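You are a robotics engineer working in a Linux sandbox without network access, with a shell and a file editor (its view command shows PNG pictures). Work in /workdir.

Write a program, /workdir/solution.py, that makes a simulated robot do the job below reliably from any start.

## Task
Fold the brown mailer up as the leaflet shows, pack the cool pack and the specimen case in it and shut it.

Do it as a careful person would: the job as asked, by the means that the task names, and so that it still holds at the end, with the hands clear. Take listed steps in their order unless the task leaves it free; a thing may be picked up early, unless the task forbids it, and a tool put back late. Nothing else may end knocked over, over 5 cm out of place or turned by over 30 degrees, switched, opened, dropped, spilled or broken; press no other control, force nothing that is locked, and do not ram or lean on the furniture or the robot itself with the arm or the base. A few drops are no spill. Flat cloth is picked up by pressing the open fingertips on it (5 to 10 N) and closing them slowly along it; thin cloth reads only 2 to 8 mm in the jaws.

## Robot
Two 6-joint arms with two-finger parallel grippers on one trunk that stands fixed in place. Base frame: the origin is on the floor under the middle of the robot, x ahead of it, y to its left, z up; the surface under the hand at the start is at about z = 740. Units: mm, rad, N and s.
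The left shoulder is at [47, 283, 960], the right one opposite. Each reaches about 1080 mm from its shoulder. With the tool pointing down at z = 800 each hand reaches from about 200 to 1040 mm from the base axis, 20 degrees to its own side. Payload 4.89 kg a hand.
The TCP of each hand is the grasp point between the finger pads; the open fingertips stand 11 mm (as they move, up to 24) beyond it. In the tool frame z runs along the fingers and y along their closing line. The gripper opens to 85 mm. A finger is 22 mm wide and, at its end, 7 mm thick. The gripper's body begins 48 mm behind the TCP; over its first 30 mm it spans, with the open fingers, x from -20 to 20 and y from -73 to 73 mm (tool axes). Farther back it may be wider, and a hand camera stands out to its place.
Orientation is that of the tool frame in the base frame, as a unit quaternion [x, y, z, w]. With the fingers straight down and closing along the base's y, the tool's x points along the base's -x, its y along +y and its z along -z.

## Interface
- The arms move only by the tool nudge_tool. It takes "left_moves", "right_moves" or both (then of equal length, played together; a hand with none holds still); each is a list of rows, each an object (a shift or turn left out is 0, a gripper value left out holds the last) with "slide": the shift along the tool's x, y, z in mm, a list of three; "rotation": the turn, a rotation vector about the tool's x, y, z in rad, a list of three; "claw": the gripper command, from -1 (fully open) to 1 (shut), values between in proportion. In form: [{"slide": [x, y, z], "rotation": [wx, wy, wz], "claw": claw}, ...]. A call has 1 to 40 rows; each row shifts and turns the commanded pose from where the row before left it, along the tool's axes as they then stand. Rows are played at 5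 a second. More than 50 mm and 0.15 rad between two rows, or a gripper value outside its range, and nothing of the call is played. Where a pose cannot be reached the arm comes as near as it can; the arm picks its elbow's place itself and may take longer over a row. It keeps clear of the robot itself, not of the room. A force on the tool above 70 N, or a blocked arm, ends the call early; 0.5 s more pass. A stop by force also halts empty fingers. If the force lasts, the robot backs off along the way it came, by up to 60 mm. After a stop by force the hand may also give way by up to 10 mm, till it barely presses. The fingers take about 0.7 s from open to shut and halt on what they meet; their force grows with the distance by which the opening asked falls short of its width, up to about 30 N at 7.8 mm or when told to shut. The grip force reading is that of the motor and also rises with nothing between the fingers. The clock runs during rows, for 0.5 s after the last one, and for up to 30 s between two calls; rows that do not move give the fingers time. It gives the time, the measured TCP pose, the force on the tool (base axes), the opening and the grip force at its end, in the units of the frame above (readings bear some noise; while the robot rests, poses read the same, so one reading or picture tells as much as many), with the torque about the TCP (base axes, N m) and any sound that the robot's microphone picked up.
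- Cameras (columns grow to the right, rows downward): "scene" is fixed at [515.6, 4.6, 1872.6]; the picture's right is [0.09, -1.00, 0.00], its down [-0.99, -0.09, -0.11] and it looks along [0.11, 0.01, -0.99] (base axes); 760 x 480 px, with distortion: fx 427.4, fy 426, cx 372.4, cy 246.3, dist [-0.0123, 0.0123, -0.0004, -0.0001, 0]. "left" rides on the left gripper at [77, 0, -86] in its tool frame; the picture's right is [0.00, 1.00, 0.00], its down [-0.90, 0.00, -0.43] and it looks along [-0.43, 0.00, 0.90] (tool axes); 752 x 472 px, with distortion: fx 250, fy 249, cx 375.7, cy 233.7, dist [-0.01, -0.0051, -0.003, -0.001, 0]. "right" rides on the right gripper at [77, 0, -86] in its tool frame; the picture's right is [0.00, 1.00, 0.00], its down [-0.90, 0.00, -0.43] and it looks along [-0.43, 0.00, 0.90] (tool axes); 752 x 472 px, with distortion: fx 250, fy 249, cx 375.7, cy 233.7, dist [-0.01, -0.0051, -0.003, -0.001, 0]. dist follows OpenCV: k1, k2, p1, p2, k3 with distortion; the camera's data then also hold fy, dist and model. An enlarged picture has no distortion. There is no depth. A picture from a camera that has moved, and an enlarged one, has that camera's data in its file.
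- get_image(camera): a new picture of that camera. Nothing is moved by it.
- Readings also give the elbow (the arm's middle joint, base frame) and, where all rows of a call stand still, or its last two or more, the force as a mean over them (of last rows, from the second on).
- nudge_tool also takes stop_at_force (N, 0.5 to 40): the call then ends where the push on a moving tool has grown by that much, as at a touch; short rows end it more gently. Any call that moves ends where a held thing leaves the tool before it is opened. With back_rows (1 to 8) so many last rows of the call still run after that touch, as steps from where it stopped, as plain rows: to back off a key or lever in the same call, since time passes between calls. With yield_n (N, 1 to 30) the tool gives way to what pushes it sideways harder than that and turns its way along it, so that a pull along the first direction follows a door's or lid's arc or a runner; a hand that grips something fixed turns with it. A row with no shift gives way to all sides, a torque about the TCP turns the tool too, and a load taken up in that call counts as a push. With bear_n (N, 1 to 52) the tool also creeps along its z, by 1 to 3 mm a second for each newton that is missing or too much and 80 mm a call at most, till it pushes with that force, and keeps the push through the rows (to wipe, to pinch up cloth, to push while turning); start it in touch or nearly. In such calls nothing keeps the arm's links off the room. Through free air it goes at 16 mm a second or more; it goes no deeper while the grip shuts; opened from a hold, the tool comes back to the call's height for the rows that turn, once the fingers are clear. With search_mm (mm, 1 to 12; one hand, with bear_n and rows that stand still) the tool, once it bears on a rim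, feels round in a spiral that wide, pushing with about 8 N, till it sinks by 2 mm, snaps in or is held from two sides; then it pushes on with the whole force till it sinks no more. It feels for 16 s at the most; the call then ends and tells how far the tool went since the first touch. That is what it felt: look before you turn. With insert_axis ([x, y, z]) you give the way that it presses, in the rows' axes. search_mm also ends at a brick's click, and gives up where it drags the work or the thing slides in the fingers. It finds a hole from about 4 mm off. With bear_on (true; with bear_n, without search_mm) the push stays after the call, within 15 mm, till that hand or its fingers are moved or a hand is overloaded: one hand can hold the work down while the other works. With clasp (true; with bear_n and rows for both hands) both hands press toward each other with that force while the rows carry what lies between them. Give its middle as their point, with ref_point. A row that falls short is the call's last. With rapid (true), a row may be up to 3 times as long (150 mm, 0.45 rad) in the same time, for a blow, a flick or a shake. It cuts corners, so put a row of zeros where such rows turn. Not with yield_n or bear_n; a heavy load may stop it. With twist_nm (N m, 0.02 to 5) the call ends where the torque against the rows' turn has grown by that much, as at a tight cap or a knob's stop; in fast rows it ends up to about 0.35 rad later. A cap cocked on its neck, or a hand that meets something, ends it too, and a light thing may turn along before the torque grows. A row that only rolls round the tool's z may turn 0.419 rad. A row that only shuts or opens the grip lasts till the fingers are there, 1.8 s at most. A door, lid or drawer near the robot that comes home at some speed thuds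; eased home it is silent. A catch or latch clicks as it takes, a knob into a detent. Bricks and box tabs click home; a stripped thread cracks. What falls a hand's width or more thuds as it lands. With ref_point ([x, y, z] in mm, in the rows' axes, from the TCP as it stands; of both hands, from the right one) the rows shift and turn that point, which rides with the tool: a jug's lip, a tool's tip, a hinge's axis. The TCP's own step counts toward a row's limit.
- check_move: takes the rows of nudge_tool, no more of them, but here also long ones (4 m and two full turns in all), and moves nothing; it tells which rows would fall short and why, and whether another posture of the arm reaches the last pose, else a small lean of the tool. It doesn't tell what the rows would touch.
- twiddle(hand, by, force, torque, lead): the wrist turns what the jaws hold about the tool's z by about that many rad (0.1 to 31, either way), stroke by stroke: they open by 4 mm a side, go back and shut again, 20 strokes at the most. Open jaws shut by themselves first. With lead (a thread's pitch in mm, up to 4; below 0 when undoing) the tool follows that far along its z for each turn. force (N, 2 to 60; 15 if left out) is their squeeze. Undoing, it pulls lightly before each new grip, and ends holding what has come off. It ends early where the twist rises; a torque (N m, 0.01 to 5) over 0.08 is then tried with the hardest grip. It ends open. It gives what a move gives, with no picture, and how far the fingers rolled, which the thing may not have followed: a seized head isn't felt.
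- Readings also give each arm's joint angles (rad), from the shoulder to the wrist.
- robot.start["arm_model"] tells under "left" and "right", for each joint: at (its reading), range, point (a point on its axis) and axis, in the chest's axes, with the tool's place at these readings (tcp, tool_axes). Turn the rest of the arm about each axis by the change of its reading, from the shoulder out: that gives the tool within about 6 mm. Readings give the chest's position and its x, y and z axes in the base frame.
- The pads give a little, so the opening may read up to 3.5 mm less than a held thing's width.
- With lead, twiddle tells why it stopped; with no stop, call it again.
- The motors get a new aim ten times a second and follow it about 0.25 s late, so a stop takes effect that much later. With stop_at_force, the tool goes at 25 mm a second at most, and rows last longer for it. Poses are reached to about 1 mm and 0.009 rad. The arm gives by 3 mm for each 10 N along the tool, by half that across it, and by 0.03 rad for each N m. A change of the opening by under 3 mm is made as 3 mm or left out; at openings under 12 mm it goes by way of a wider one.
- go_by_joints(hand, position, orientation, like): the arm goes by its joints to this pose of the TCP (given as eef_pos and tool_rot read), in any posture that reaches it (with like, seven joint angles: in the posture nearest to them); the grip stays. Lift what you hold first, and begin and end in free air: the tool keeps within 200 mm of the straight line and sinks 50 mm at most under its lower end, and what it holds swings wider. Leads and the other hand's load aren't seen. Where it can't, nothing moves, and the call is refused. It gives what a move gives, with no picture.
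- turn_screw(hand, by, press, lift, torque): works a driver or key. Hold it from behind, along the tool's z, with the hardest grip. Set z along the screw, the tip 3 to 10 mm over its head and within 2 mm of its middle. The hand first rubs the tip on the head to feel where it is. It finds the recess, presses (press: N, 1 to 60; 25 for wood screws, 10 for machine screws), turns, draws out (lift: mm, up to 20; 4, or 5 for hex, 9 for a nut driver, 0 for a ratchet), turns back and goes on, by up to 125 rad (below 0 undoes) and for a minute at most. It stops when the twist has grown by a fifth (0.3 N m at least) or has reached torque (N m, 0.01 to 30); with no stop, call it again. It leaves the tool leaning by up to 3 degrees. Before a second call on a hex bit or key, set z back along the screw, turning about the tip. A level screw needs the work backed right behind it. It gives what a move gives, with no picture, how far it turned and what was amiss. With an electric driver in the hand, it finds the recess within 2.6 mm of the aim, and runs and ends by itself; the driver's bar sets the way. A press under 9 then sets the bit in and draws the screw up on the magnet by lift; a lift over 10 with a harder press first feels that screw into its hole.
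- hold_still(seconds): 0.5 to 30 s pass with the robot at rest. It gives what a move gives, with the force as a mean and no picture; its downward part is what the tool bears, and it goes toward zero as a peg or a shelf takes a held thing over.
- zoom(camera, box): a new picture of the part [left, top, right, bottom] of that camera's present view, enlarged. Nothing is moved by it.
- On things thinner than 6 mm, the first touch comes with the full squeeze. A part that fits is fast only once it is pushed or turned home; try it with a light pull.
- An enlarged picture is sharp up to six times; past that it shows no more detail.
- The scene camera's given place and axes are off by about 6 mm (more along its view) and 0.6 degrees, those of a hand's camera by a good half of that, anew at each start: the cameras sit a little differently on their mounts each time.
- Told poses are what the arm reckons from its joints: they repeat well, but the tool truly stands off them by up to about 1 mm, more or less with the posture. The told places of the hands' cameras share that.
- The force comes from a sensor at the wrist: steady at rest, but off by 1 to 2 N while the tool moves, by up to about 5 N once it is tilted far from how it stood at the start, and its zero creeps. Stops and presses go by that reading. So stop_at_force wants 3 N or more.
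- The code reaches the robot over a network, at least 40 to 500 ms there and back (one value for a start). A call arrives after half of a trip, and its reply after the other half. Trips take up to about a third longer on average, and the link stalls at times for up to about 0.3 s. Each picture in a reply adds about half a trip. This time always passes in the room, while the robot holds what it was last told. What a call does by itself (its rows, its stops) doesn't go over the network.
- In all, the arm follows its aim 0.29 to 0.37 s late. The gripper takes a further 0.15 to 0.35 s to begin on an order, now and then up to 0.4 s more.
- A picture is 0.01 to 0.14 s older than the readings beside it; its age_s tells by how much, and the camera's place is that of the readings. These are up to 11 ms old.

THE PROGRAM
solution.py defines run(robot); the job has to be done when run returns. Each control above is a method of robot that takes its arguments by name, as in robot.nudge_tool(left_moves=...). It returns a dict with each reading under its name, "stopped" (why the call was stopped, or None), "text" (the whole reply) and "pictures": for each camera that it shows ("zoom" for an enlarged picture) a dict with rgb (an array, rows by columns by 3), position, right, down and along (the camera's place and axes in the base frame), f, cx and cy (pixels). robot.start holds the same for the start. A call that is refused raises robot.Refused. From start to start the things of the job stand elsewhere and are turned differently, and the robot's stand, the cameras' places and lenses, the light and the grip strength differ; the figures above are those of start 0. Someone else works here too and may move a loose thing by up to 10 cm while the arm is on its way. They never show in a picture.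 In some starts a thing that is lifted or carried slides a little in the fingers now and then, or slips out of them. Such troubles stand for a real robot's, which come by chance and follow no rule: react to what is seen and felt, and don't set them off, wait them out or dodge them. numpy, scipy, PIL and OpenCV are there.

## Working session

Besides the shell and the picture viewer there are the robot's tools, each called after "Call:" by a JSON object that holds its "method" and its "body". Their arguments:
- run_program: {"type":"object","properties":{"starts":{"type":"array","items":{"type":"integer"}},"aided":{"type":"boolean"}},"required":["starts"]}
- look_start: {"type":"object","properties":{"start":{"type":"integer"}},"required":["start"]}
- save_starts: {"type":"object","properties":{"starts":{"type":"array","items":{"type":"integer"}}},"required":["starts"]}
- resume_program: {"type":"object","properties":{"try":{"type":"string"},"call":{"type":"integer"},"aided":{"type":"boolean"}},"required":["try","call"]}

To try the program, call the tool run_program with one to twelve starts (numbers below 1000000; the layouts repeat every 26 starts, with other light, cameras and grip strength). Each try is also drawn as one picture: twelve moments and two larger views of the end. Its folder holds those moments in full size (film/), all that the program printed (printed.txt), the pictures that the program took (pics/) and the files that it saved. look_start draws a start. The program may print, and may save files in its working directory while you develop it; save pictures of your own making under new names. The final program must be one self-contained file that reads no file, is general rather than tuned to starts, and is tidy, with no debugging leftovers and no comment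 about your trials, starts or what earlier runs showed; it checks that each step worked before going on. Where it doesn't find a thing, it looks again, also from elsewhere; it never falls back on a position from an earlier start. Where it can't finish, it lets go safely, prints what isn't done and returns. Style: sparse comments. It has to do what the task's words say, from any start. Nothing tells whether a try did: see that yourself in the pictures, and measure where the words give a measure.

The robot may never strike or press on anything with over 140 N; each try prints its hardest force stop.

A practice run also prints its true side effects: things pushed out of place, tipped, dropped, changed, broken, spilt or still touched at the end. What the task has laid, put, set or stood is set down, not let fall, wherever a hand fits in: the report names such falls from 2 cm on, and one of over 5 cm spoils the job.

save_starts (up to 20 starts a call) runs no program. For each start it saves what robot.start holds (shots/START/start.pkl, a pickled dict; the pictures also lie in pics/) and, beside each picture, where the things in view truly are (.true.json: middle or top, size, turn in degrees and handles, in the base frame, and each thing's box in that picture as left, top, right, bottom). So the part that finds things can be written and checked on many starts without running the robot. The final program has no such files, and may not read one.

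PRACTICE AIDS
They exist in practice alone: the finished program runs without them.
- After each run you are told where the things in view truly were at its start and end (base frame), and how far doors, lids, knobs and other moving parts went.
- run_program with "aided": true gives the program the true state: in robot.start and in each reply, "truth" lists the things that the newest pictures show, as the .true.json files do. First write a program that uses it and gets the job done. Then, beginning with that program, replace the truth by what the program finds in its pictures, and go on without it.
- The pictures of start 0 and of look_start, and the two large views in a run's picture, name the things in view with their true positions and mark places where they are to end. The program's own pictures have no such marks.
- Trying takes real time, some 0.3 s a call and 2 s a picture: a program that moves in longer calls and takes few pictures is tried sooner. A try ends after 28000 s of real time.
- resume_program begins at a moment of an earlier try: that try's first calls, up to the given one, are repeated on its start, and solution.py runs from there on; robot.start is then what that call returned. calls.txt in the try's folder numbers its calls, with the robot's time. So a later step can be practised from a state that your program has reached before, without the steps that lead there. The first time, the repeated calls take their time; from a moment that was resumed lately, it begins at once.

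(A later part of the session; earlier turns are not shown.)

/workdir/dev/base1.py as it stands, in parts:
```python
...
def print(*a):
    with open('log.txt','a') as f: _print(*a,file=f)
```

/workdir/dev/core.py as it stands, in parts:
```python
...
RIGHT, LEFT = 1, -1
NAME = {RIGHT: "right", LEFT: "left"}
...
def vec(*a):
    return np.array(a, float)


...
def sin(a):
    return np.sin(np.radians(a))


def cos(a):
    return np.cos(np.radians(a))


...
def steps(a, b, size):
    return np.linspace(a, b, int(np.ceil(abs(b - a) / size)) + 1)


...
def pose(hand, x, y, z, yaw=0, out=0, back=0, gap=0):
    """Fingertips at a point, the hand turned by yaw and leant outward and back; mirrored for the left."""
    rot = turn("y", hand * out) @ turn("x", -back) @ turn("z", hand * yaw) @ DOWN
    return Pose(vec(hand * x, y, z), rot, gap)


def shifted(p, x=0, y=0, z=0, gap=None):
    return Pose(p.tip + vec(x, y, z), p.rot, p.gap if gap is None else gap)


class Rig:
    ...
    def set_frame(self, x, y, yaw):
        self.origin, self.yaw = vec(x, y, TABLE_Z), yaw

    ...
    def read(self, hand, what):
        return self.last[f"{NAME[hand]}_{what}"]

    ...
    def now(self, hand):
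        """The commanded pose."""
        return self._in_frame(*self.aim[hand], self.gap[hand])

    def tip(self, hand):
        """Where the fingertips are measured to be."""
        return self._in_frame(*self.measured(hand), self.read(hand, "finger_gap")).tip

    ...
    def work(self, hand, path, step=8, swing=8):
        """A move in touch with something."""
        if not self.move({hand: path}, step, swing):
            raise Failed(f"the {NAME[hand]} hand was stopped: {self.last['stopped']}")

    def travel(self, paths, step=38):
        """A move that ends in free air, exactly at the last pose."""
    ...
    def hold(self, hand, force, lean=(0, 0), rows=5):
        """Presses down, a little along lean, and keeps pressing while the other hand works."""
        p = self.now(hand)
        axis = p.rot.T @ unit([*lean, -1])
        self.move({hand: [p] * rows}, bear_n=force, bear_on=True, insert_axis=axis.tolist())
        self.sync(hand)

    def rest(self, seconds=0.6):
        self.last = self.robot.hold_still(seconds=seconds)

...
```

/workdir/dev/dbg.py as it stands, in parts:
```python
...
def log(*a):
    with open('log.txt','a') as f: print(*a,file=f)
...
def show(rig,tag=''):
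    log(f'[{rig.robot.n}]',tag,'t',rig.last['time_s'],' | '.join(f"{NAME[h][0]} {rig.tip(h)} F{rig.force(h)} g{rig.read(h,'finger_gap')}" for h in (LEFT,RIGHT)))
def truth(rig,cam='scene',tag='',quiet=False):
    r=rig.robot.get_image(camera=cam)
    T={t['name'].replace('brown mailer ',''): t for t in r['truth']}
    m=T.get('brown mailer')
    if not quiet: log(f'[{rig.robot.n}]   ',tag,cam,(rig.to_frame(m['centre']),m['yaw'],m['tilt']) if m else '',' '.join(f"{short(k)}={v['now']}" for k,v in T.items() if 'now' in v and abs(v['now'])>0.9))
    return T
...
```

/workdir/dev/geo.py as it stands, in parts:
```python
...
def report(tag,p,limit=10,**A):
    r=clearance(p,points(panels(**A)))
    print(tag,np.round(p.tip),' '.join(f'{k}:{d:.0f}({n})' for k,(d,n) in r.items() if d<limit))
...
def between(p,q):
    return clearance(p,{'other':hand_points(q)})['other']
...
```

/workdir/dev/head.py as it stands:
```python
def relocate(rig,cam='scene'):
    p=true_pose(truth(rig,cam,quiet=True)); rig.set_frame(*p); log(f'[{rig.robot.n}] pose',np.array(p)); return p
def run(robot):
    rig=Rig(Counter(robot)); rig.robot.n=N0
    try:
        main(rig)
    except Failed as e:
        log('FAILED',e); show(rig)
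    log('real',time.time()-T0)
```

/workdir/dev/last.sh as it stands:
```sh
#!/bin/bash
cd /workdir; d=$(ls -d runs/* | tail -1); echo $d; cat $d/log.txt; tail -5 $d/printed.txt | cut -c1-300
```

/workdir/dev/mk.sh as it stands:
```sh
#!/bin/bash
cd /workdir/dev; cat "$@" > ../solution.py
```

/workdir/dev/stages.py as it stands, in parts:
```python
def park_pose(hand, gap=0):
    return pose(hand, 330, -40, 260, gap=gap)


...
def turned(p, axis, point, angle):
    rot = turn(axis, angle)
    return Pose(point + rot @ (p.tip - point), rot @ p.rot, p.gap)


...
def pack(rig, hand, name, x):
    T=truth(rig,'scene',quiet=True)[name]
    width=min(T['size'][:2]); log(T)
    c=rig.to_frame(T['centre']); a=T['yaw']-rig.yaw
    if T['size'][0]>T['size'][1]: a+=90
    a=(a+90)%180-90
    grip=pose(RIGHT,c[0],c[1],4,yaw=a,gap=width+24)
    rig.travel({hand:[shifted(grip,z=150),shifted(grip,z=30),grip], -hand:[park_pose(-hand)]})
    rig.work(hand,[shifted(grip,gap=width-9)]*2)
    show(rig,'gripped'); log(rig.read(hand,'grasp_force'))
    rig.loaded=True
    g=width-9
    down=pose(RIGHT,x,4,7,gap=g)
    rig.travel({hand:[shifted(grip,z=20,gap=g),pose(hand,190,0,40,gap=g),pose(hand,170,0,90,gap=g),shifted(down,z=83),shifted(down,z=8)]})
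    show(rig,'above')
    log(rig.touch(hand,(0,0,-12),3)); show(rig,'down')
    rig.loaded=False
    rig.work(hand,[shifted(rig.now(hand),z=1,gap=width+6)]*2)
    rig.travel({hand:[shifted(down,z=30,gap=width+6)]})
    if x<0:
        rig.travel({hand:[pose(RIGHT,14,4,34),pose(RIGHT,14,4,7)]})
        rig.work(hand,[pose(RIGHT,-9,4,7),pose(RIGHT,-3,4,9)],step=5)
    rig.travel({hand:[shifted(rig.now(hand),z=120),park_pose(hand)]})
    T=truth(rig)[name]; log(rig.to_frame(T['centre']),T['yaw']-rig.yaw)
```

Call:
{"method": "resume_program", "body": {"try": "034_start0", "call": 205, "aided": true}}

```text
start 0: the program ran to its end; ended at 418 s after 40 calls; force stops 0; side effects: cool pack is still touched; picture: runs/035_start0/film.png
truly, at the start (base frame, mm): brown mailer middle [743.0, 31.0, 741.0], turned -96.0 degrees; cool pack middle [784.0, 419.0, 749.0], turned -119.0 degrees; brown mailer inside top [747.0, 31.0, 743.0], turned -96.0 degrees; specimen case middle [597.0, -372.0, 749.0], turned -109.0 degrees; brown mailer right inner wall middle [723.0, -164.0, 741.0], turned to 0.0 degrees (shut 90.0, open 0.0); brown mailer right wall top middle [726.0, -131.0, 741.0], turned to 0.0 degrees (shut 90.0, open 0.0); brown mailer right outer wall middle [730.0, -97.0, 741.0], turned to 0.0 degrees (shut 90.0, open 0.0); brown mailer right front ear middle [640.0, -81.0, 741.0], turned to -0.0 degrees (shut 90.0, open 0.0); brown mailer right back ear middle [820.0, -100.0, 741.0], turned to 0.0 degrees (shut 90.0, open 0.0); brown mailer left front ear middle [665.0, 162.0, 741.0], turned to -0.0 degrees (shut 90.0, open 0.0); brown mailer right lid wing middle [914.0, -97.0, 741.0], turned to 0.0 degrees (shut 90.0, open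 0.0); brown mailer left inner wall middle [763.0, 226.0, 741.0], turned to 0.0 degrees (shut 90.0, open 0.0); brown mailer left wall top middle [760.0, 193.0, 741.0], turned to 0.0 degrees (shut 90.0, open 0.0); brown mailer front wall middle [652.0, 40.0, 741.0], turned to 0.0 degrees (shut 90.0, open 0.0); brown mailer left outer wall middle [756.0, 159.0, 741.0], turned to 0.0 degrees (shut 90.0, open 0.0); brown mailer back wall middle [835.0, 21.0, 741.0], turned to -0.0 degrees (shut 90.0, open 0.0)
truly, at the end (base frame, mm): brown mailer middle [629.0, 5.0, 741.0], turned -92.0 degrees; cool pack middle [634.0, 26.0, 752.0], turned 178.0 degrees; brown mailer inside top [633.0, 5.0, 743.0], turned -92.0 degrees; specimen case middle [597.0, -372.0, 749.0], turned -109.0 degrees; brown mailer back wall middle [691.0, 3.0, 772.0], turned to 89.1 degrees (shut 90.0, open 0.0); brown mailer front wall middle [567.0, 8.0, 772.0], turned to 89.1 degrees (shut 90.0, open 0.0); brown mailer right inner wall middle [625.0, -86.0, 772.0], turned to 86.3 degrees (shut 90.0, open 0.0); brown mailer right wall top middle [625.0, -90.0, 802.0], turned to 93.1 degrees (shut 90.0, open 0.0); brown mailer right outer wall middle [624.0, -93.0, 772.0], turned to 89.6 degrees (shut 90.0, open 0.0); brown mailer lid middle [693.0, 3.0, 862.0], turned to -1.3 degrees (shut 90.0, open 0.0); brown mailer left inner wall middle [633.0, 97.0, 773.0], turned to 92.3 degrees (shut 90.0, open 0.0); brown mailer left wall top middle [633.0, 101.0, 803.0], turned to 87.1 degrees (shut 90.0, open 0.0); brown mailer left outer wall middle [633.0, 104.0, 772.0], turned to 89.5 degrees (shut 90.0, open 0.0); brown mailer left front ear middle [598.0, 102.0, 771.0], turned to 89.5 degrees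 (shut 90.0, open 0.0); brown mailer right lid wing middle [675.0, -101.0, 864.0], turned to 39.2 degrees (shut 90.0, open 0.0); brown mailer left lid wing middle [698.0, 112.0, 863.0], turned to -0.7 degrees (shut 90.0, open 0.0)
truly, parts that move: brown mailer right inner wall turns from 90 (shut) to 0 (open) degrees: 0 at the start, 0 to 122.7 on the way, 86.3 at the end; brown mailer right wall top turns from 90 (shut) to 0 (open) degrees: 0 at the start, 0 to 95.1 on the way, 93.1 at the end; brown mailer right outer wall turns from 90 (shut) to 0 (open) degrees: 0 at the start, 0 to 90.4 on the way, 89.6 at the end; brown mailer right front ear turns from 90 (shut) to 0 (open) degrees: -0 at the start, -0 to 90 on the way, 89.5 at the end; brown mailer right back ear turns from 90 (shut) to 0 (open) degrees: 0 at the start, 0 to 0 on the way, 0 at the end; brown mailer left front ear turns from 90 (shut) to 0 (open) degrees: -0 at the start, -0 to 90 on the way, 89.5 at the end; brown mailer right lid wing turns from 90 (shut) to 0 (open) degrees: 0 at the start, 0 to 39.2 on the way, 39.2 at the end; brown mailer left inner wall turns from 90 (shut) to 0 (open) degrees: 0 at the start, 0 to 125.6 on the way, 92.3 at the end
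```

```bash
cd /workdir; dev/last.sh | cut -c1-230
```

```text
runs/035_start0
[209]     scene (array([0., 0., 1.]), -92.0, 0) liw=31.9 lid=-1.4 rlw=39.2 lbe=83.6 lfe=87.8 rwt=89.0 low=37.7 rfe=89.5 row=89.5
[210] pose [629.    7.  -92.3]
drift [0.5 0.6 6.2]
[215] in t 378.1 l [-81.    2.8  70. ] F[-3.6  1.4  1. ] g63.5 | r [ 6.4  0.4 12. ] F[-3.6  0.8 29.5] g0.0
[216]     left (array([0., 0., 2.]), -92.0, 0) lwt=8.4 liw=64.3 low=90.4 lfe=90.0 bw=88.3 fw=87.6 riw=85.2 row=89.6 rwt=95.0 rfe=89.5 lid=-1.4
[217] over t 381.0 l [-77.3  14.5  50.5] F[-0.7  0.4  0.8] g48.3 | r [ 6.4  0.4 12. ] F[-3.6  0.7 29.7] g0.0
[218]     left (array([0., 0., 1.]), -92.0, 0) liw=108.0 lwt=10.9 low=89.1 lfe=89.5 bw=88.3 fw=87.6 riw=85.2 row=89.6 rwt=95.0 rfe=89.5 lid=-1.4
[219] down t 384.3 l [-92.3  18.4  25.6] F[3.8 1.7 6.9] g13.3 | r [ 6.4  0.4 12. ] F[-3.7  0.6 29.4] g0.0
[220]     left (array([0., 0., 1.]), -92.0, 0) liw=125.4 low=90.5 lwt=48.4 lfe=90.0 bw=88.4 fw=87.7 riw=85.2 row=89.6 rwt=95.0 rfe=89.5 lid=-1.4
[222] palm 10 t 387.6 l [-94.3  17.9  22.2] F[ 1.3 -3.6 21.5] g9.1 | r [ 6.4  0.3 12.1] F[-4.2  1.4 29. ] g0.0
[223] palm 14 t 388.7 l [-94.4  18.   22. ] F[ 0.5 -4.5 29.5] g9.1 | r [ 6.3  0.3 12.1] F[-4.   1.8 28.7] g0.0
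[224] palm 18 t 389.7 l [-94.2  18.2  21.7] F[-0.5 -5.6 35.9] g9.1 | r [ 6.3  0.2 12.1] F[-3.7  2.6 29.8] g0.0
[225] palm 22 t 390.7 l [-94.2  18.2  20.8] F[-0.9 -6.  42.7] g9.1 | r [ 6.4  0.  12. ] F[-3.8  3.  29.8] g0.0
[226] palm 26 t 391.8 l [-94.5  18.2  18.8] F[-0.6 -2.9 46.7] g9.5 | r [ 6.3  0.  12. ] F[-4.1  3.  29.8] g0.0
   # 227 nudge_tool ['heard: click, click']
[227] palm 30 t 392.8 l [-94.5  18.3  17.8] F[-1.  -3.1 53.3] g9.5 | r [ 6.2 -0.3 12.4] F[-3.8  3.2 29.5] g0.0
[233]     scene (array([2. , 0.1, 2. ]), -92.0, 0) lid=-1.4 rlw=39.2 rwt=95.0 bw=88.9 fw=89.0 riw=85.2 lwt=87.1 row=89.6 rfe=89.5 liw=92.3
[234] pose [629.   5. -92.]
{'name': 'cool pack', 'centre': [784.0, 419.0, 749.0], 'size': [100.0, 52.0, 18.0], 'yaw': -119.0, 'tilt': 0, 'foot_top_z': [740.0, 758.0]}
[238] gripped t 406.5 l [-419.4  140.     6.5] F[ 0.6  0.2 -1.4] g52.1 | r [329.6 -39.6 259.6] F[-0.2  0.4 -0.6] g0.0
29.3
[239] above t 410.6 l [-21.5   4.1  16.8] F[ 0.7 -0.6 -1. ] g52.1 | r [329.9 -40.1 260. ] F[ 0.3 -0.3 -0.4] g0.0
True
[240] down t 412.5 l [-22.    4.    6.3] F[-0.   0.3 -0.3] g52.1 | r [329.7 -39.9 259.8] F[ 0.4 -0.2  0. ] g0.0
FAILED a pose is out of reach
[245]  t 418.2 l [14.7  5.4 15.4] F[ 1.2 -2.7 50.7] g0.0 | r [329.9 -41.1 260.7] F[-0.3 -0.   0.1] g0.0
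real 206.12928462028503
```

```bash
cd /workdir
cd dev; python3 - <<'E'
s=open('stages.py').read()
s=s.replace('''        rig.travel({hand:[pose(RIGHT,14,4,34),pose(RIGHT,14,4,7)]})
''','''        rig.travel({hand:[pose(RIGHT,16,4,34)]})
        rig.travel({hand:[pose(RIGHT,16,4,7)]})
''')
s+='''

LID_HINGE = vec(0, 62, 63)


def brace_pose(hand):
    return pose(hand, 104, -15, 62.4, yaw=90, out=20)


def brace(rig, hand, others=None):
    """Holds the box down by the outer edge of a side wall, clear of the lid and its wings."""
    p = brace_pose(hand)
    rig.travel({hand: [shifted(p, hand * 40, z=70), shifted(p, z=4)], **(others or {})})
    rig.hold(hand, 35)
    log('drift', rig.tip(hand) - p.tip)


def wing_fork(hand, angle, gap, s=16):
    return turned(pose(hand, 87 + s, 63, 118, yaw=90, out=55, gap=gap), "z", vec(hand * 87, 63, 0), -hand * angle)


def wing_wrap(hand, x, gap, behind=7):
    return pose(hand, x, 63 + behind - gap / 2, 125, yaw=90, out=55, gap=gap)


def fold_wing(rig, hand, start):
    brace(rig, -hand, {hand: [shifted(wing_fork(hand, start, 44, 75), z=40), wing_fork(hand, start, 44, 75)]})
    rig.work(hand, [wing_fork(hand, start, 44), wing_fork(hand, start, 12)], step=15)
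    show(rig,'fork'); truth(rig,NAME[hand])
    rig.work(hand, [wing_fork(hand, a, 12) for a in steps(start, 105, 7)])
    show(rig,'105'); truth(rig,NAME[hand])
    rig.work(hand, [wing_fork(hand, a, 12) for a in steps(98, 48, 7)] + [wing_fork(hand, 48, 30)])
    rig.travel({hand: [wing_fork(hand, 48, 30, 75), wing_wrap(hand, 160, 30)]})
    show(rig,'out'); truth(rig,NAME[hand])
    rig.work(hand, [wing_wrap(hand, 58, 30)])
    show(rig,'wrapped'); truth(rig,NAME[hand])
    rig.work(hand, [wing_wrap(hand, 56, 15, 1.5)], step=3)
    rig.rest(5)
    show(rig,'squeezed'); truth(rig,NAME[hand])
    rig.work(hand, [wing_wrap(hand, 58, 30), wing_wrap(hand, 105, 30)])
    rig.travel({hand: [wing_wrap(hand, 160, 30), pose(hand, 200, -15, 160, yaw=90, out=20)]})
    truth(rig)


def on_lid(lid, along, flap=0, beyond=0):
    """A point on the outside of the lid or, beyond its end, of the tuck flap."""
    a = lid + flap
    return (LID_HINGE + along * vec(0, -sin(lid), cos(lid)) + beyond * vec(0, -sin(a), cos(a))
            + 1.5 * vec(0, cos(a), sin(a)))


def between_tips(hand, front, rear, x=20):
    d = rear - front
    middle = (front + rear) / 2
    return pose(hand, hand * x, middle[1], middle[2], yaw=90, back=-np.degrees(np.arctan2(d[2], d[1])), gap=np.linalg.norm(d))


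def flap_fork(hand, angle, gap, s=14):
    hinge = vec(0, 64, 182)
    return turned(pose(hand, hand * 20, 64, 182 + s, yaw=90, gap=gap), "x", hinge, angle)


def fold_flap(rig, hand):
    rig.travel({hand: [pose(hand, 130, -15, 280, yaw=90), flap_fork(hand, 0, 50, 80)]})
    rig.work(hand, [flap_fork(hand, 0, 50), flap_fork(hand, 0, 12)], step=15)
    show(rig,'fork'); truth(rig,NAME[hand])
    rig.work(hand, [flap_fork(hand, a, 12) for a in steps(0, 100, 6)])
    show(rig,'100'); truth(rig,NAME[hand]); log(rig.read(hand,'joint angles'))
    rig.work(hand, [flap_fork(hand, a, 12) for a in steps(94, 46, 7)] + [flap_fork(hand, 46, 30)])
    rig.travel({hand: [flap_fork(hand, 46, 30, 80), pose(hand, hand * 20, 53, 250, yaw=90, gap=32)]})
    truth(rig)


def tuck_path(hand):
    path = [between_tips(hand, on_lid(lid, 119, 109, 30), on_lid(lid, np.interp(lid, [0, 60], [109, 74])))
            for lid in steps(0, 72, 4)]
    return path, [between_tips(hand, vec(0, -62, max(70, z)), on_lid(lid, 74)) for lid, z in ((78, 74), (84, 72), (90, 70))]


def shut_lid(rig, hand):
    first, last = tuck_path(hand)
    rig.work(hand, [pose(hand, hand * 20, 53, 200, yaw=90, gap=32), first[0]], step=6)
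    show(rig,'wrapped'); truth(rig,NAME[hand])
    for part in (first[:6], first[6:15], first[15:], last):
        rig.work(hand, part, step=8)
        show(rig,'tuck'); truth(rig,NAME[hand])
    rig.work(hand, [pose(hand, hand * 20, -38, 67, yaw=90, back=10, gap=20), pose(hand, hand * 20, -42, 64.5, yaw=90)], step=4)
    show(rig,'closed'); truth(rig,NAME[hand])
    rig.hold(hand, 15)
    rig.rest(6)
    show(rig,'pressed'); truth(rig,NAME[hand])
    rig.travel({hand: [shifted(rig.now(hand), z=12)]}, step=3)
    truth(rig,NAME[hand])
    rig.travel({h: [shifted(rig.now(h), h * 20, z=80), park_pose(h)] for h in NAME})
    truth(rig)
    rig.rest(15)
    truth(rig)
'''
open('stages.py','w').write(s)
E
cat > /tmp/g.py <<'E'
exec(open('/workdir/dev/geo.py').read()); exec(open('/workdir/dev/stages.py').read())
box=dict(fw=89,bw=89,rfe=90,lfe=90,rbe=90,lbe=90,low=90,liw=90,lwt=90,row=90,riw=90,rwt=90)
report('brace L',brace_pose(-1),limit=14,**box)
for lid in (0,30,60,85): report('brace R',brace_pose(1),limit=14,**box,rlw=90,llw=90,lid=lid,flap=105)
for a in (0,40,80,105): report(f'fork {a}',wing_fork(1,a,12),limit=14,**box,rlw=a)
for x,g,b,a in((160,30,7,48),(100,30,7,70),(58,30,7,148),(56,15,1.5,162)): report(f'wrap {x}',wing_wrap(1,x,g,b),limit=14,**box,rlw=a)
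for a in (0,50,100): report(f'flap {a}',flap_fork(-1,a,12),limit=14,**box,rlw=90,llw=90,flap=a); print(between(flap_fork(-1,a,12),brace_pose(1)))
f,l=tuck_path(-1)
for p,lid in zip(f[::3]+l,[0,12,24,36,48,60,72,78,84,90]):
    report(f'tuck {lid} g{p.gap:.0f}',p,limit=14,**box,rlw=90,llw=90,flap=109 if lid<75 else 180-lid,lid=lid+1); print('   ',between(p,brace_pose(1)), on_lid(lid,119,109,56).round())
E
python3 /tmp/g.py
```

```text
brace L [-104.  -15.   62.] low:0(pad+) liw:3(pad-) lfe:9(pad-)
brace R [104. -15.  62.] row:0(pad+) riw:3(pad+) rfe:9(pad+)
brace R [104. -15.  62.] row:0(pad+) riw:3(pad+) rfe:9(pad+) rlw:11(pad-)
brace R [104. -15.  62.] row:0(pad+) riw:3(pad+) rfe:9(pad+) rlw:5(pad+)
brace R [104. -15.  62.] lid:6(pad-) row:0(pad+) riw:3(pad+) rfe:9(pad+) rlw:5(pad+)
fork 0 [103.  63. 118.] lid:10(pad-) rlw:3(pad-)
fork 40 [ 99.  53. 118.] lid:10(pad-) rlw:4(pad-)
fork 80 [ 90.  47. 118.] lid:10(pad+) rlw:4(pad-)
fork 105 [ 83.  48. 118.] lid:5(pad+) rlw:4(pad+)
wrap 160 [160.  55. 125.] 
wrap 100 [100.  55. 125.] lid:8(pad-) rlw:-3(pad+)
wrap 58 [ 58.  55. 125.] lid:4(pad-) flap:13(link-0) rlw:0(pad+)
wrap 56 [ 56.  57. 125.] lid:-1(pad-) flap:11(link-0) rlw:-1(pad-)
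flap 0 [ 20.  64. 196.] lid:14(pad+) flap:3(pad+)
(np.float64(74.50158671535691), 'body')
flap 50 [ 20.  53. 191.] flap:3(pad+)
(np.float64(58.91869228627036), 'body')
flap 100 [ 20.  50. 180.] lid:10(pad-) flap:4(pad+)
(np.float64(43.69016817468129), 'body')
tuck 0 g30 [ 20.  48. 173.] lid:-0(pad+) flap:-0(pad+)
    (np.float64(66.53027317736422), 'body') [  0.   9. 165.]
tuck 12 g32 [ 20.  27. 164.] lid:-1(pad+) flap:0(pad-)
    (np.float64(63.11792429326333), 'body') [  0. -12. 152.]
tuck 24 g34 [ 20.   8. 151.] lid:-0(pad+) flap:0(pad-)
    (np.float64(59.56192449807062), 'body') [  0. -28. 135.]
tuck 36 g38 [ 20.  -7. 135.] lid:0(pad+) flap:1(pad-)
    (np.float64(58.91869228627033), 'body') [  0. -41. 114.]
tuck 48 g42 [ 20. -18. 117.] lid:-0(pad+) flap:1(pad-)
    (np.float64(55.836905686574944), 'body') [  0. -50.  92.]
tuck 60 g48 [ 20. -25.  97.] lid:-0(pad+) flap:1(pad-)
    (np.float64(48.26313022997871), 'body') [  0. -53.  68.]
tuck 72 g48 [ 20. -30.  79.] fw:5(pad-) lid:-0(pad+) flap:1(pad-)
    (np.float64(43.775477800393034), 'body') [  0. -52.  44.]
tuck 78 g52 [ 20. -36.  77.] fw:10(pad-) lid:-0(pad+) flap:7(pad-)
    (np.float64(43.746275844364845), 'body') [  0. -49.  32.]
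tuck 84 g51 [ 20. -37.  72.] fw:9(pad-) lid:0(pad+) flap:5(pad-)
    (np.float64(43.69016817468129), 'body') [  0. -45.  21.]
tuck 90 g50 [ 20. -37.  67.] fw:7(pad-) lid:-1(pad+) flap:7(pad-)
    (np.float64(43.69016817468129), 'body') [  0. -40.  10.]
```

```bash
cd /workdir/dev; cat > t1.py <<'E'
def main(rig):
    relocate(rig)
    pack(rig,LEFT,'cool pack',-22)
    relocate(rig)
    pack(rig,RIGHT,'specimen case',22)
    relocate(rig)
    fold_wing(rig,RIGHT,39)
    rig.travel({LEFT:[shifted(rig.now(LEFT),-20,z=80)]})
    relocate(rig)
    fold_wing(rig,LEFT,0)
    relocate(rig)
    fold_flap(rig,LEFT)
    relocate(rig)
    shut_lid(rig,LEFT)
N0=234
E
./mk.sh core.py dbg.py stages.py head.py t1.py
```

```text
(no output)
```

Call:
{"method": "resume_program", "body": {"try": "035_start0", "call": 234, "aided": true}}

```text
start 0: the program ran to its end; ended at 523 s after 76 calls; force stops 0; side effects: specimen box right roll is still touched; specimen box flap is still touched; picture: runs/036_start0/film.png
truly, at the start (base frame, mm): brown mailer middle [743.0, 31.0, 741.0], turned -96.0 degrees; cool pack middle [784.0, 419.0, 749.0], turned -119.0 degrees; brown mailer inside top [747.0, 31.0, 743.0], turned -96.0 degrees; specimen case middle [597.0, -372.0, 749.0], turned -109.0 degrees; brown mailer right inner wall middle [723.0, -164.0, 741.0], turned to 0.0 degrees (shut 90.0, open 0.0); brown mailer right wall top middle [726.0, -131.0, 741.0], turned to 0.0 degrees (shut 90.0, open 0.0); brown mailer right outer wall middle [730.0, -97.0, 741.0], turned to 0.0 degrees (shut 90.0, open 0.0); brown mailer right front ear middle [640.0, -81.0, 741.0], turned to -0.0 degrees (shut 90.0, open 0.0); brown mailer right back ear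 middle [820.0, -100.0, 741.0], turned to 0.0 degrees (shut 90.0, open 0.0); brown mailer left front ear middle [665.0, 162.0, 741.0], turned to -0.0 degrees (shut 90.0, open 0.0); brown mailer right lid wing middle [914.0, -97.0, 741.0], turned to 0.0 degrees (shut 90.0, open 0.0); brown mailer left inner wall middle [763.0, 226.0, 741.0], turned to 0.0 degrees (shut 90.0, open 0.0); brown mailer left wall top middle [760.0, 193.0, 741.0], turned to 0.0 degrees (shut 90.0, open 0.0); brown mailer front wall middle [652.0, 40.0, 741.0], turned to 0.0 degrees (shut 90.0, open 0.0); brown mailer left outer wall middle [756.0, 159.0, 741.0], turned to 0.0 degrees (shut 90.0, open 0.0); brown mailer back wall middle [835.0, 21.0, 741.0], turned to -0.0 degrees (shut 90.0, open 0.0)
truly, at the end (base frame, mm): brown mailer middle [637.0, 18.0, 741.0], turned -87.0 degrees; cool pack middle [639.0, 68.0, 752.0], turned -175.0 degrees; brown mailer inside top [641.0, 18.0, 743.0], turned -87.0 degrees; specimen case middle [634.0, -19.0, 752.0], turned 177.0 degrees; brown mailer tuck flap middle [665.0, 19.0, 926.0], turned to 78.4 degrees (shut 90.0, open 0.0); brown mailer right wall top middle [642.0, -77.0, 802.0], turned to 93.8 degrees (shut 90.0, open 0.0); brown mailer right outer wall middle [642.0, -80.0, 772.0], turned to 90.0 degrees (shut 90.0, open 0.0); brown mailer right inner wall middle [641.0, -73.0, 772.0], turned to 85.5 degrees (shut 90.0, open 0.0); brown mailer right lid wing middle [677.0, -66.0, 862.0], turned to 93.9 degrees (shut 90.0, open 0.0); brown mailer lid middle [695.0, 21.0, 862.0], turned to 3.9 degrees (shut 90.0, open 0.0); brown mailer right back ear middle [676.0, -76.0, 771.0], turned to 89.6 degrees (shut 90.0, open 0.0); brown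 mailer left lid wing middle [669.0, 105.0, 862.0], turned to 94.6 degrees (shut 90.0, open 0.0); brown mailer front wall middle [575.0, 15.0, 772.0], turned to 89.5 degrees (shut 90.0, open 0.0); brown mailer back wall middle [699.0, 21.0, 772.0], turned to 89.7 degrees (shut 90.0, open 0.0); brown mailer left wall top middle [633.0, 113.0, 803.0], turned to 87.0 degrees (shut 90.0, open 0.0); brown mailer left inner wall middle [633.0, 109.0, 773.0], turned to 92.3 degrees (shut 90.0, open 0.0)
truly, parts that move: brown mailer right inner wall turns from 90 (shut) to 0 (open) degrees: 0 at the start, 0 to 90.4 on the way, 85.5 at the end; brown mailer right wall top turns from 90 (shut) to 0 (open) degrees: 0 at the start, 0 to 95.1 on the way, 93.8 at the end; brown mailer right outer wall turns from 90 (shut) to 0 (open) degrees: 0 at the start, 0 to 90.3 on the way, 90 at the end; brown mailer right front ear turns from 90 (shut) to 0 (open) degrees: -0 at the start, -0 to 89.8 on the way, 89.6 at the end; brown mailer right back ear turns from 90 (shut) to 0 (open) degrees: 0 at the start, 0 to 89.6 on the way, 89.6 at the end; brown mailer left front ear turns from 90 (shut) to 0 (open) degrees: -0 at the start, -0 to 90 on the way, 89.5 at the end; brown mailer right lid wing turns from 90 (shut) to 0 (open) degrees: 0 at the start, 0 to 159.8 on the way, 93.9 at the end; brown mailer left inner wall turns from 90 (shut) to 0 (open) degrees: 0 at the start, 0 to 125.6 on the way, 92.3 at the end
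```

```bash
cd /workdir; dev/last.sh | sed -E 's/ (r|l)(wt|iw|ow|fe|be)=[-0-9.]+//g' | cut -c1-200
```

```text
runs/036_start0
[235] pose [628.7   5.3 -92.6]
{'name': 'cool pack', 'centre': [784.0, 419.0, 749.0], 'size': [100.0, 52.0, 18.0], 'yaw': -119.0, 'tilt': 0, 'foot_top_z': [740.0, 758.0]}
[239] gripped t 406.6 l [-419.9  135.7    5.6] F[ 0.4 -0.3 -1.3] g52.1 | r [330.2 -41.2 260.6] F[0.  0.  0.1] g0.0
29.3
[241] above t 411.5 l [-22.8   3.9  16.1] F[-0.3 -0.1 -1.3] g52.1 | r [330.2 -41.2 260.6] F[ 0.3 -0.1 -0.1] g0.0
True
[242] down t 413.5 l [-22.6   4.    6.2] F[0.3 0.1 0.2] g52.1 | r [330.3 -41.2 260.6] F[ 0.3 -0.1 -0.2] g0.0
[250]     scene (array([0.3, 0.3, 2. ]), -92.0, 0) rlw=39.2
[-47.9   4.2  12. ] 271.6157548754219
[251] pose [628.7   5.3 -92.6]
{'name': 'specimen case', 'centre': [597.0, -372.0, 749.0], 'size': [88.0, 44.0, 18.0], 'yaw': -109.0, 'tilt': 0, 'foot_top_z': [740.0, 758.0]}
[255] gripped t 430.8 l [-329.3  -39.5  259.5] F[-0.2 -0.  -0.6] g0.0 | r [378.5 -14.6   4.5] F[ 0.1  0.1 -0.6] g44.1
24.1
[257] above t 436.1 l [-329.2  -39.7  259.7] F[0.2 0.1 0.1] g0.0 | r [22.8  3.9 16.7] F[-0.4 -0.2 -0.3] g44.1
True
[258] down t 437.2 l [-329.3  -39.6  259.7] F[0.2 0.2 0.2] g0.0 | r [22.7  4.  16.3] F[-0.5  0.2 -0.4] g44.1
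[263]     scene (array([-12.9,   5.7,   1. ]), -87.0, 0) rlw=43.3
[25.2  4.5 12. ] 269.6157548754219
[264] pose [634.7  18.  -87.4]
drift [ 0.   0.4 -1.4]
[268] fork t 452.5 l [-104.3  -14.1   60.8] F[-1.  -6.4 34.3] g0.0 | r [100.   52.9 117.2] F[-0.7  0.8 -2. ] g12.2
[269]     right (array([0. , 0.3, 1. ]), -87.0, 0) rlw=43.3 lid=-1.2 fw=89.3
[270] 105 t 455.5 l [-104.4  -14.    60.8] F[-1.  -6.3 34.3] g0.0 | r [ 84.   47.1 117. ] F[ 0.5  0.8 -2.2] g12.5
[271]     right (array([0. , 0.3, 2. ]), -87.0, 0) rlw=98.1
[273] out t 461.5 l [-104.2  -13.7   60.5] F[-0.7 -5.5 33.9] g0.0 | r [160.6  54.9 123.7] F[ 0.   0.1 -1.4] g30.0
[274]     right (array([0. , 0.3, 1. ]), -87.0, 0) rlw=48.5 fw=89.3 bw=89.6
[275] wrapped t 464.8 l [-104.3  -13.6   60.5] F[-0.8 -5.1 33.6] g0.0 | r [ 59.3  54.3 124. ] F[ 1.9  0.3 -1.8] g30.0
[276]     right (array([0. , 0.3, 2. ]), -87.0, 0) rlw=143.7 lid=-1.6
[278] squeezed t 471.9 l [-104.3  -13.5   60.5] F[-0.9 -5.1 33.6] g0.0 | r [ 57.1  56.9 124. ] F[ 1.7  0.  -1.1] g15.6
[279]     right (array([0.1, 1.3, 2. ]), -87.0, 0) rlw=159.8
[283]     scene (array([0.1, 1.3, 1. ]), -87.0, 0) fw=89.4 lid=-1.5 bw=89.7 rlw=94.0
[286] pose [635.7  18.  -87.4]
drift [-0.7 -1.  -1.6]
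[289] fork t 487.2 l [-103.3   62.7  119.6] F[-0.3  2.4 -0.8] g12.5 | r [103.4 -15.9  60.8] F[ 0.8 -9.4 34.2] g0.0
[290]     left (array([0. , 0.3, 1. ]), -87.0, 0) rlw=94.0 lid=-1.5 fw=89.4
[291] 105 t 491.1 l [-82.7  47.2 120.3] F[-2.4 -2.3  1. ] g12.5 | r [103.1 -15.3  60.9] F[ 0.4 -8.2 33.8] g0.0
[292]     left (array([0. , 0.3, 2. ]), -87.0, 0) llw=99.4 rlw=94.0 lid=1.3 fw=89.4
[295] out t 497.9 l [-159.8   55.3  124.8] F[-1.1  2.2 -0.4] g30.4 | r [103.2 -15.1  60.9] F[ 0.4 -7.3 33.4] g0.0
[296]     left (array([0. , 0.3, 1. ]), -87.0, 0) rlw=94.0 llw=49.0 fw=89.4 lid=1.2 bw=90.7
[297] wrapped t 501.2 l [-58.5  55.2 124.7] F[-2.6  2.6  0. ] g30.4 | r [103.1 -14.9  60.9] F[ 0.3 -7.1 33.6] g0.0
[298]     left (array([0.1, 1.3, 2. ]), -87.0, 0) llw=143.3 rlw=93.9 lid=-1.7 fw=89.4
[300] squeezed t 508.2 l [-56.6  58.1 124.7] F[-2.8  3.2  0. ] g15.2 | r [103.2 -14.6  60.9] F[ 0.2 -6.1 34. ] g0.0
[301]     left (array([0.1, 1.3, 2. ]), -87.0, 0) llw=160.7 rlw=93.9 bw=89.6
[304]     scene (array([0.1, 1.3, 1. ]), -87.0, 0) rlw=93.9 fw=89.4 lid=-1.4 bw=89.4 llw=94.6
[305] pose [637.   18.  -87.1]
[308] fork t 518.4 l [ 20.7  65.2 196.9] F[-0.1  0.3 -1.1] g11.8 | r [103.2 -16.3  60.9] F[ 0.5 -5.4 33.6] g0.0
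[309]     left (array([0., 0., 1.]), -87.0, 0) rlw=93.9 lid=-1.4 fw=89.5 llw=94.6 bw=89.4
   # 310 nudge_tool ['the left forearm leant on something, up to 79 N', 'hardest press of base, trunk or arm so far: 44 N', 'stops so far: 1', 'stopped in row 18 (left hand): the arm was blocked (fore
FAILED the left hand was stopped: stopped in row 18 (left hand): the arm was blocked (forearm on something outside); the commanded pose is now the measured one
[310]  t 522.8 l [ 20.  48. 188.] F[-0.5 -3.1  2.1] g12.2 | r [104.5 -15.   60.7] F[1.  1.5 2.1] g0.0
real 484.60405111312866
```

```bash
cd /workdir
cd dev; python3 - <<'E'
s=open('stages.py').read()
a=s.index("    rig.work(hand, [flap_fork(hand, a, 12) for a in steps(0, 100, 6)])")
b=s.index("def tuck_path")
s=s[:a]+'''    bend_flap(rig,hand)


def bend_flap(rig,hand):
    rig.work(hand, [flap_fork(hand, 0, 6)])
    rig.work(hand, [flap_fork(hand, a, 6) for a in steps(0, 88, 6)])
    rig.rest(4)
    show(rig,'88'); truth(rig,NAME[hand]); log(rig.read(hand,'joint angles'))
    rig.work(hand, [flap_fork(hand, a, 6) for a in steps(82, 48, 7)] + [flap_fork(hand, 48, 30)])
    rig.travel({hand: [flap_fork(hand, 48, 30, 80), pose(hand, hand * 20, 53, 250, yaw=90, gap=32)]})
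    truth(rig)


'''+s[b:]
open('stages.py','w').write(s)
E
cat > t1.py <<'E'
def main(rig):
    rig.set_frame(637,18,-87.1); rig.gap[LEFT]=12
    bend_flap(rig,LEFT)
    relocate(rig)
    shut_lid(rig,LEFT)
N0=309
E
./mk.sh core.py dbg.py stages.py head.py t1.py
```

```text
(no output)
```

Call:
{"method": "resume_program", "body": {"try": "036_start0", "call": 309, "aided": true}}

```text
start 0: the program ran to its end; ended at 581 s after 31 calls; force stops 0; side effects: none; picture: runs/037_start0/film.png
truly, at the start (base frame, mm): brown mailer middle [743.0, 31.0, 741.0], turned -96.0 degrees; cool pack middle [784.0, 419.0, 749.0], turned -119.0 degrees; brown mailer inside top [747.0, 31.0, 743.0], turned -96.0 degrees; specimen case middle [597.0, -372.0, 749.0], turned -109.0 degrees; brown mailer right inner wall middle [723.0, -164.0, 741.0], turned to 0.0 degrees (shut 90.0, open 0.0); brown mailer right wall top middle [726.0, -131.0, 741.0], turned to 0.0 degrees (shut 90.0, open 0.0); brown mailer right outer wall middle [730.0, -97.0, 741.0], turned to 0.0 degrees (shut 90.0, open 0.0); brown mailer right front ear middle [640.0, -81.0, 741.0], turned to -0.0 degrees (shut 90.0, open 0.0); brown mailer right back ear middle [820.0, -100.0, 741.0], turned to 0.0 degrees (shut 90.0, open 0.0); brown mailer left front ear middle [665.0, 162.0, 741.0], turned to -0.0 degrees (shut 90.0, open 0.0); brown mailer right lid wing middle [914.0, -97.0, 741.0], turned to 0.0 degrees (shut 90.0, open 0.0); brown mailer left inner wall middle [763.0, 226.0, 741.0], turned to 0.0 degrees (shut 90.0, open 0.0); brown mailer left wall top middle [760.0, 193.0, 741.0], turned to 0.0 degrees (shut 90.0, open 0.0); brown mailer front wall middle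 [652.0, 40.0, 741.0], turned to 0.0 degrees (shut 90.0, open 0.0); brown mailer left outer wall middle [756.0, 159.0, 741.0], turned to 0.0 degrees (shut 90.0, open 0.0); brown mailer back wall middle [835.0, 21.0, 741.0], turned to -0.0 degrees (shut 90.0, open 0.0)
truly, at the end (base frame, mm): brown mailer middle [638.0, 18.0, 741.0], turned -87.0 degrees; cool pack middle [640.0, 68.0, 752.0], turned -175.0 degrees; specimen case middle [635.0, -19.0, 752.0], turned 177.0 degrees; brown mailer left lid wing middle [631.0, 103.0, 818.0], turned to 94.5 degrees (shut 90.0, open 0.0); brown mailer right lid wing middle [639.0, -68.0, 818.0], turned to 93.9 degrees (shut 90.0, open 0.0); brown mailer left wall top middle [633.0, 113.0, 803.0], turned to 86.8 degrees (shut 90.0, open 0.0); brown mailer right wall top middle [642.0, -77.0, 802.0], turned to 93.8 degrees (shut 90.0, open 0.0); brown mailer left outer wall middle [633.0, 116.0, 772.0], turned to 89.6 degrees (shut 90.0, open 0.0); brown mailer right outer wall middle [642.0, -81.0, 772.0], turned to 89.6 degrees (shut 90.0, open 0.0); brown mailer left inner wall middle [634.0, 109.0, 773.0], turned to 92.5 degrees (shut 90.0, open 0.0); brown mailer tuck flap middle [572.0, 15.0, 865.0], turned to 44.7 degrees (shut 90.0, open 0.0); brown mailer lid middle [648.0, 18.0, 836.0], turned to 54.6 degrees (shut 90.0, open 0.0); brown mailer front wall middle [577.0, 15.0, 772.0], turned to 90.7 degrees (shut 90.0, open 0.0); brown mailer back wall middle [699.0, 21.0, 772.0], turned to 91.2 degrees (shut 90.0, open 0.0)
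truly, parts that move: brown mailer right inner wall turns from 90 (shut) to 0 (open) degrees: 0 at the start, 0 to 85.5 on the way, 85.5 at the end; brown mailer right wall top turns from 90 (shut) to 0 (open) degrees: 0 at the start, 0 to 95 on the way, 93.8 at the end; brown mailer right outer wall turns from 90 (shut) to 0 (open) degrees: 0 at the start, 0 to 90.3 on the way, 89.6 at the end; brown mailer right front ear turns from 90 (shut) to 0 (open) degrees: -0 at the start, -0 to 89.8 on the way, 89.6 at the end; brown mailer right back ear turns from 90 (shut) to 0 (open) degrees: 0 at the start, 0 to 89.8 on the way, 89.6 at the end; brown mailer left front ear turns from 90 (shut) to 0 (open) degrees: -0 at the start, -0 to 90 on the way, 89.6 at the end; brown mailer right lid wing turns from 90 (shut) to 0 (open) degrees: 0 at the start, 0 to 159.8 on the way, 93.9 at the end; brown mailer left inner wall turns from 90 (shut) to 0 (open) degrees: 0 at the start, 0 to 92.5 on the way, 92.5 at the end
```

```bash
cd /workdir; dev/last.sh | sed -E 's/ (r|l)(wt|iw|ow|fe|be)=[-0-9.]+//g' | cut -c1-200
```

```text
runs/037_start0
[312] 88 t 528.3 l [ 19.4  48.1 185.3] F[-2.3 -2.9  2.3] g5.7 | r [103.5 -16.1  60.9] F[ 0.6 -4.2 35. ] g0.0
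[313]     left (array([0., 0., 1.]), -87.0, 0) tf=80.8 rlw=93.9 lid=2.8 llw=94.6 fw=89.5 bw=89.4
[0.634, 1.023, 0.0, 1.642, 4.196, 2.251, -1.546]
[316]     scene (array([0., 0., 1.]), -87.0, 0) rlw=93.9 tf=43.6 fw=89.5 lid=1.0 bw=89.9 llw=94.5
[317] pose [637.  18. -87.]
[318] wrapped t 538.4 l [ 19.8  47.4 177.4] F[-0.4 -1.4 10.5] g30.8 | r [103.7 -16.   60.9] F[ 0.5 -3.7 34.4] g0.0
[319]     left (array([0., 0., 1.]), -87.0, 0) tf=97.8 rlw=93.9 lid=7.8 fw=89.5 llw=94.5 bw=90.5
[320] tuck t 540.9 l [ 19.7  12.4 159. ] F[-0.8 -2.6  8.2] g35.3 | r [103.7 -16.   60.9] F[ 0.6 -3.6 34.6] g0.0
[321]     left (array([0., 0., 1.]), -87.0, 0) rlw=93.9 tf=102.4 lid=27.2 llw=94.5 fw=89.5 bw=90.9
[322] tuck t 543.5 l [ 19.7 -26.1 105.3] F[-1.4 -6.2  3. ] g47.1 | r [103.7 -15.9  60.9] F[ 0.6 -3.7 34.8] g0.0
[323]     left (array([0.1, 1. , 1. ]), -87.0, 0) rlw=93.9 tf=90.9 lid=66.9 fw=89.5 llw=94.5 bw=87.7
[324] tuck t 545.0 l [ 19.6 -34.7  81.8] F[ -2.  -11.9   8.7] g47.9 | r [103.7 -15.9  60.9] F[ 0.6 -2.8 34. ] g0.0
[325]     left (array([0.1, 1. , 1. ]), -87.0, 0) rlw=93.9 tf=70.7 lid=84.3 fw=91.3 llw=94.5 bw=85.4
[326] tuck t 547.9 l [ 19.7 -37.   70.4] F[0.3 1.7 5.7] g50.2 | r [103.6 -15.8  60.9] F[ 0.8 -3.2 34.8] g0.0
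[327]     left (array([0.1, 1. , 1. ]), -87.0, 0) lid=86.2 rlw=93.9 tf=51.4 fw=90.8 bw=91.3 llw=94.5
[328] closed t 549.7 l [ 19.4 -40.6  68.2] F[-0.3  4.7  6.4] g0.0 | r [103.7 -15.8  60.8] F[ 0.6 -3.1 34.3] g0.0
[329]     left (array([0.1, 1. , 1. ]), -87.0, 0) rlw=93.9 lid=86.6 tf=47.2 fw=91.1 bw=91.3 llw=94.5
[331] pressed t 557.9 l [ 19.5 -40.7  66.7] F[-2.1  1.1 15.1] g0.0 | r [103.6 -15.9  60.7] F[ 0.7 -2.9 34.4] g0.0
[332]     left (array([0.1, 1. , 1. ]), -87.0, 0) rlw=93.9 lid=87.3 tf=34.5 fw=91.3 bw=91.3 llw=94.5
   # 333 nudge_tool ['stopped in row 4 (left hand): the held thing left the tool; the commanded pose is now the measured one']
[335]     left (array([0.1, 1. , 1. ]), -87.0, 0) rlw=93.9 lid=80.4 tf=44.5 fw=90.8 llw=94.5 bw=91.3
[338]     scene (array([0.1, 1. , 1. ]), -87.0, 0) llw=94.5 rlw=93.9 tf=44.7 lid=54.6 fw=90.7
[340]     scene (array([0.1, 1. , 1. ]), -87.0, 0) llw=94.5 rlw=93.9 tf=44.7 lid=54.6 fw=90.7
real 504.9947066307068
```

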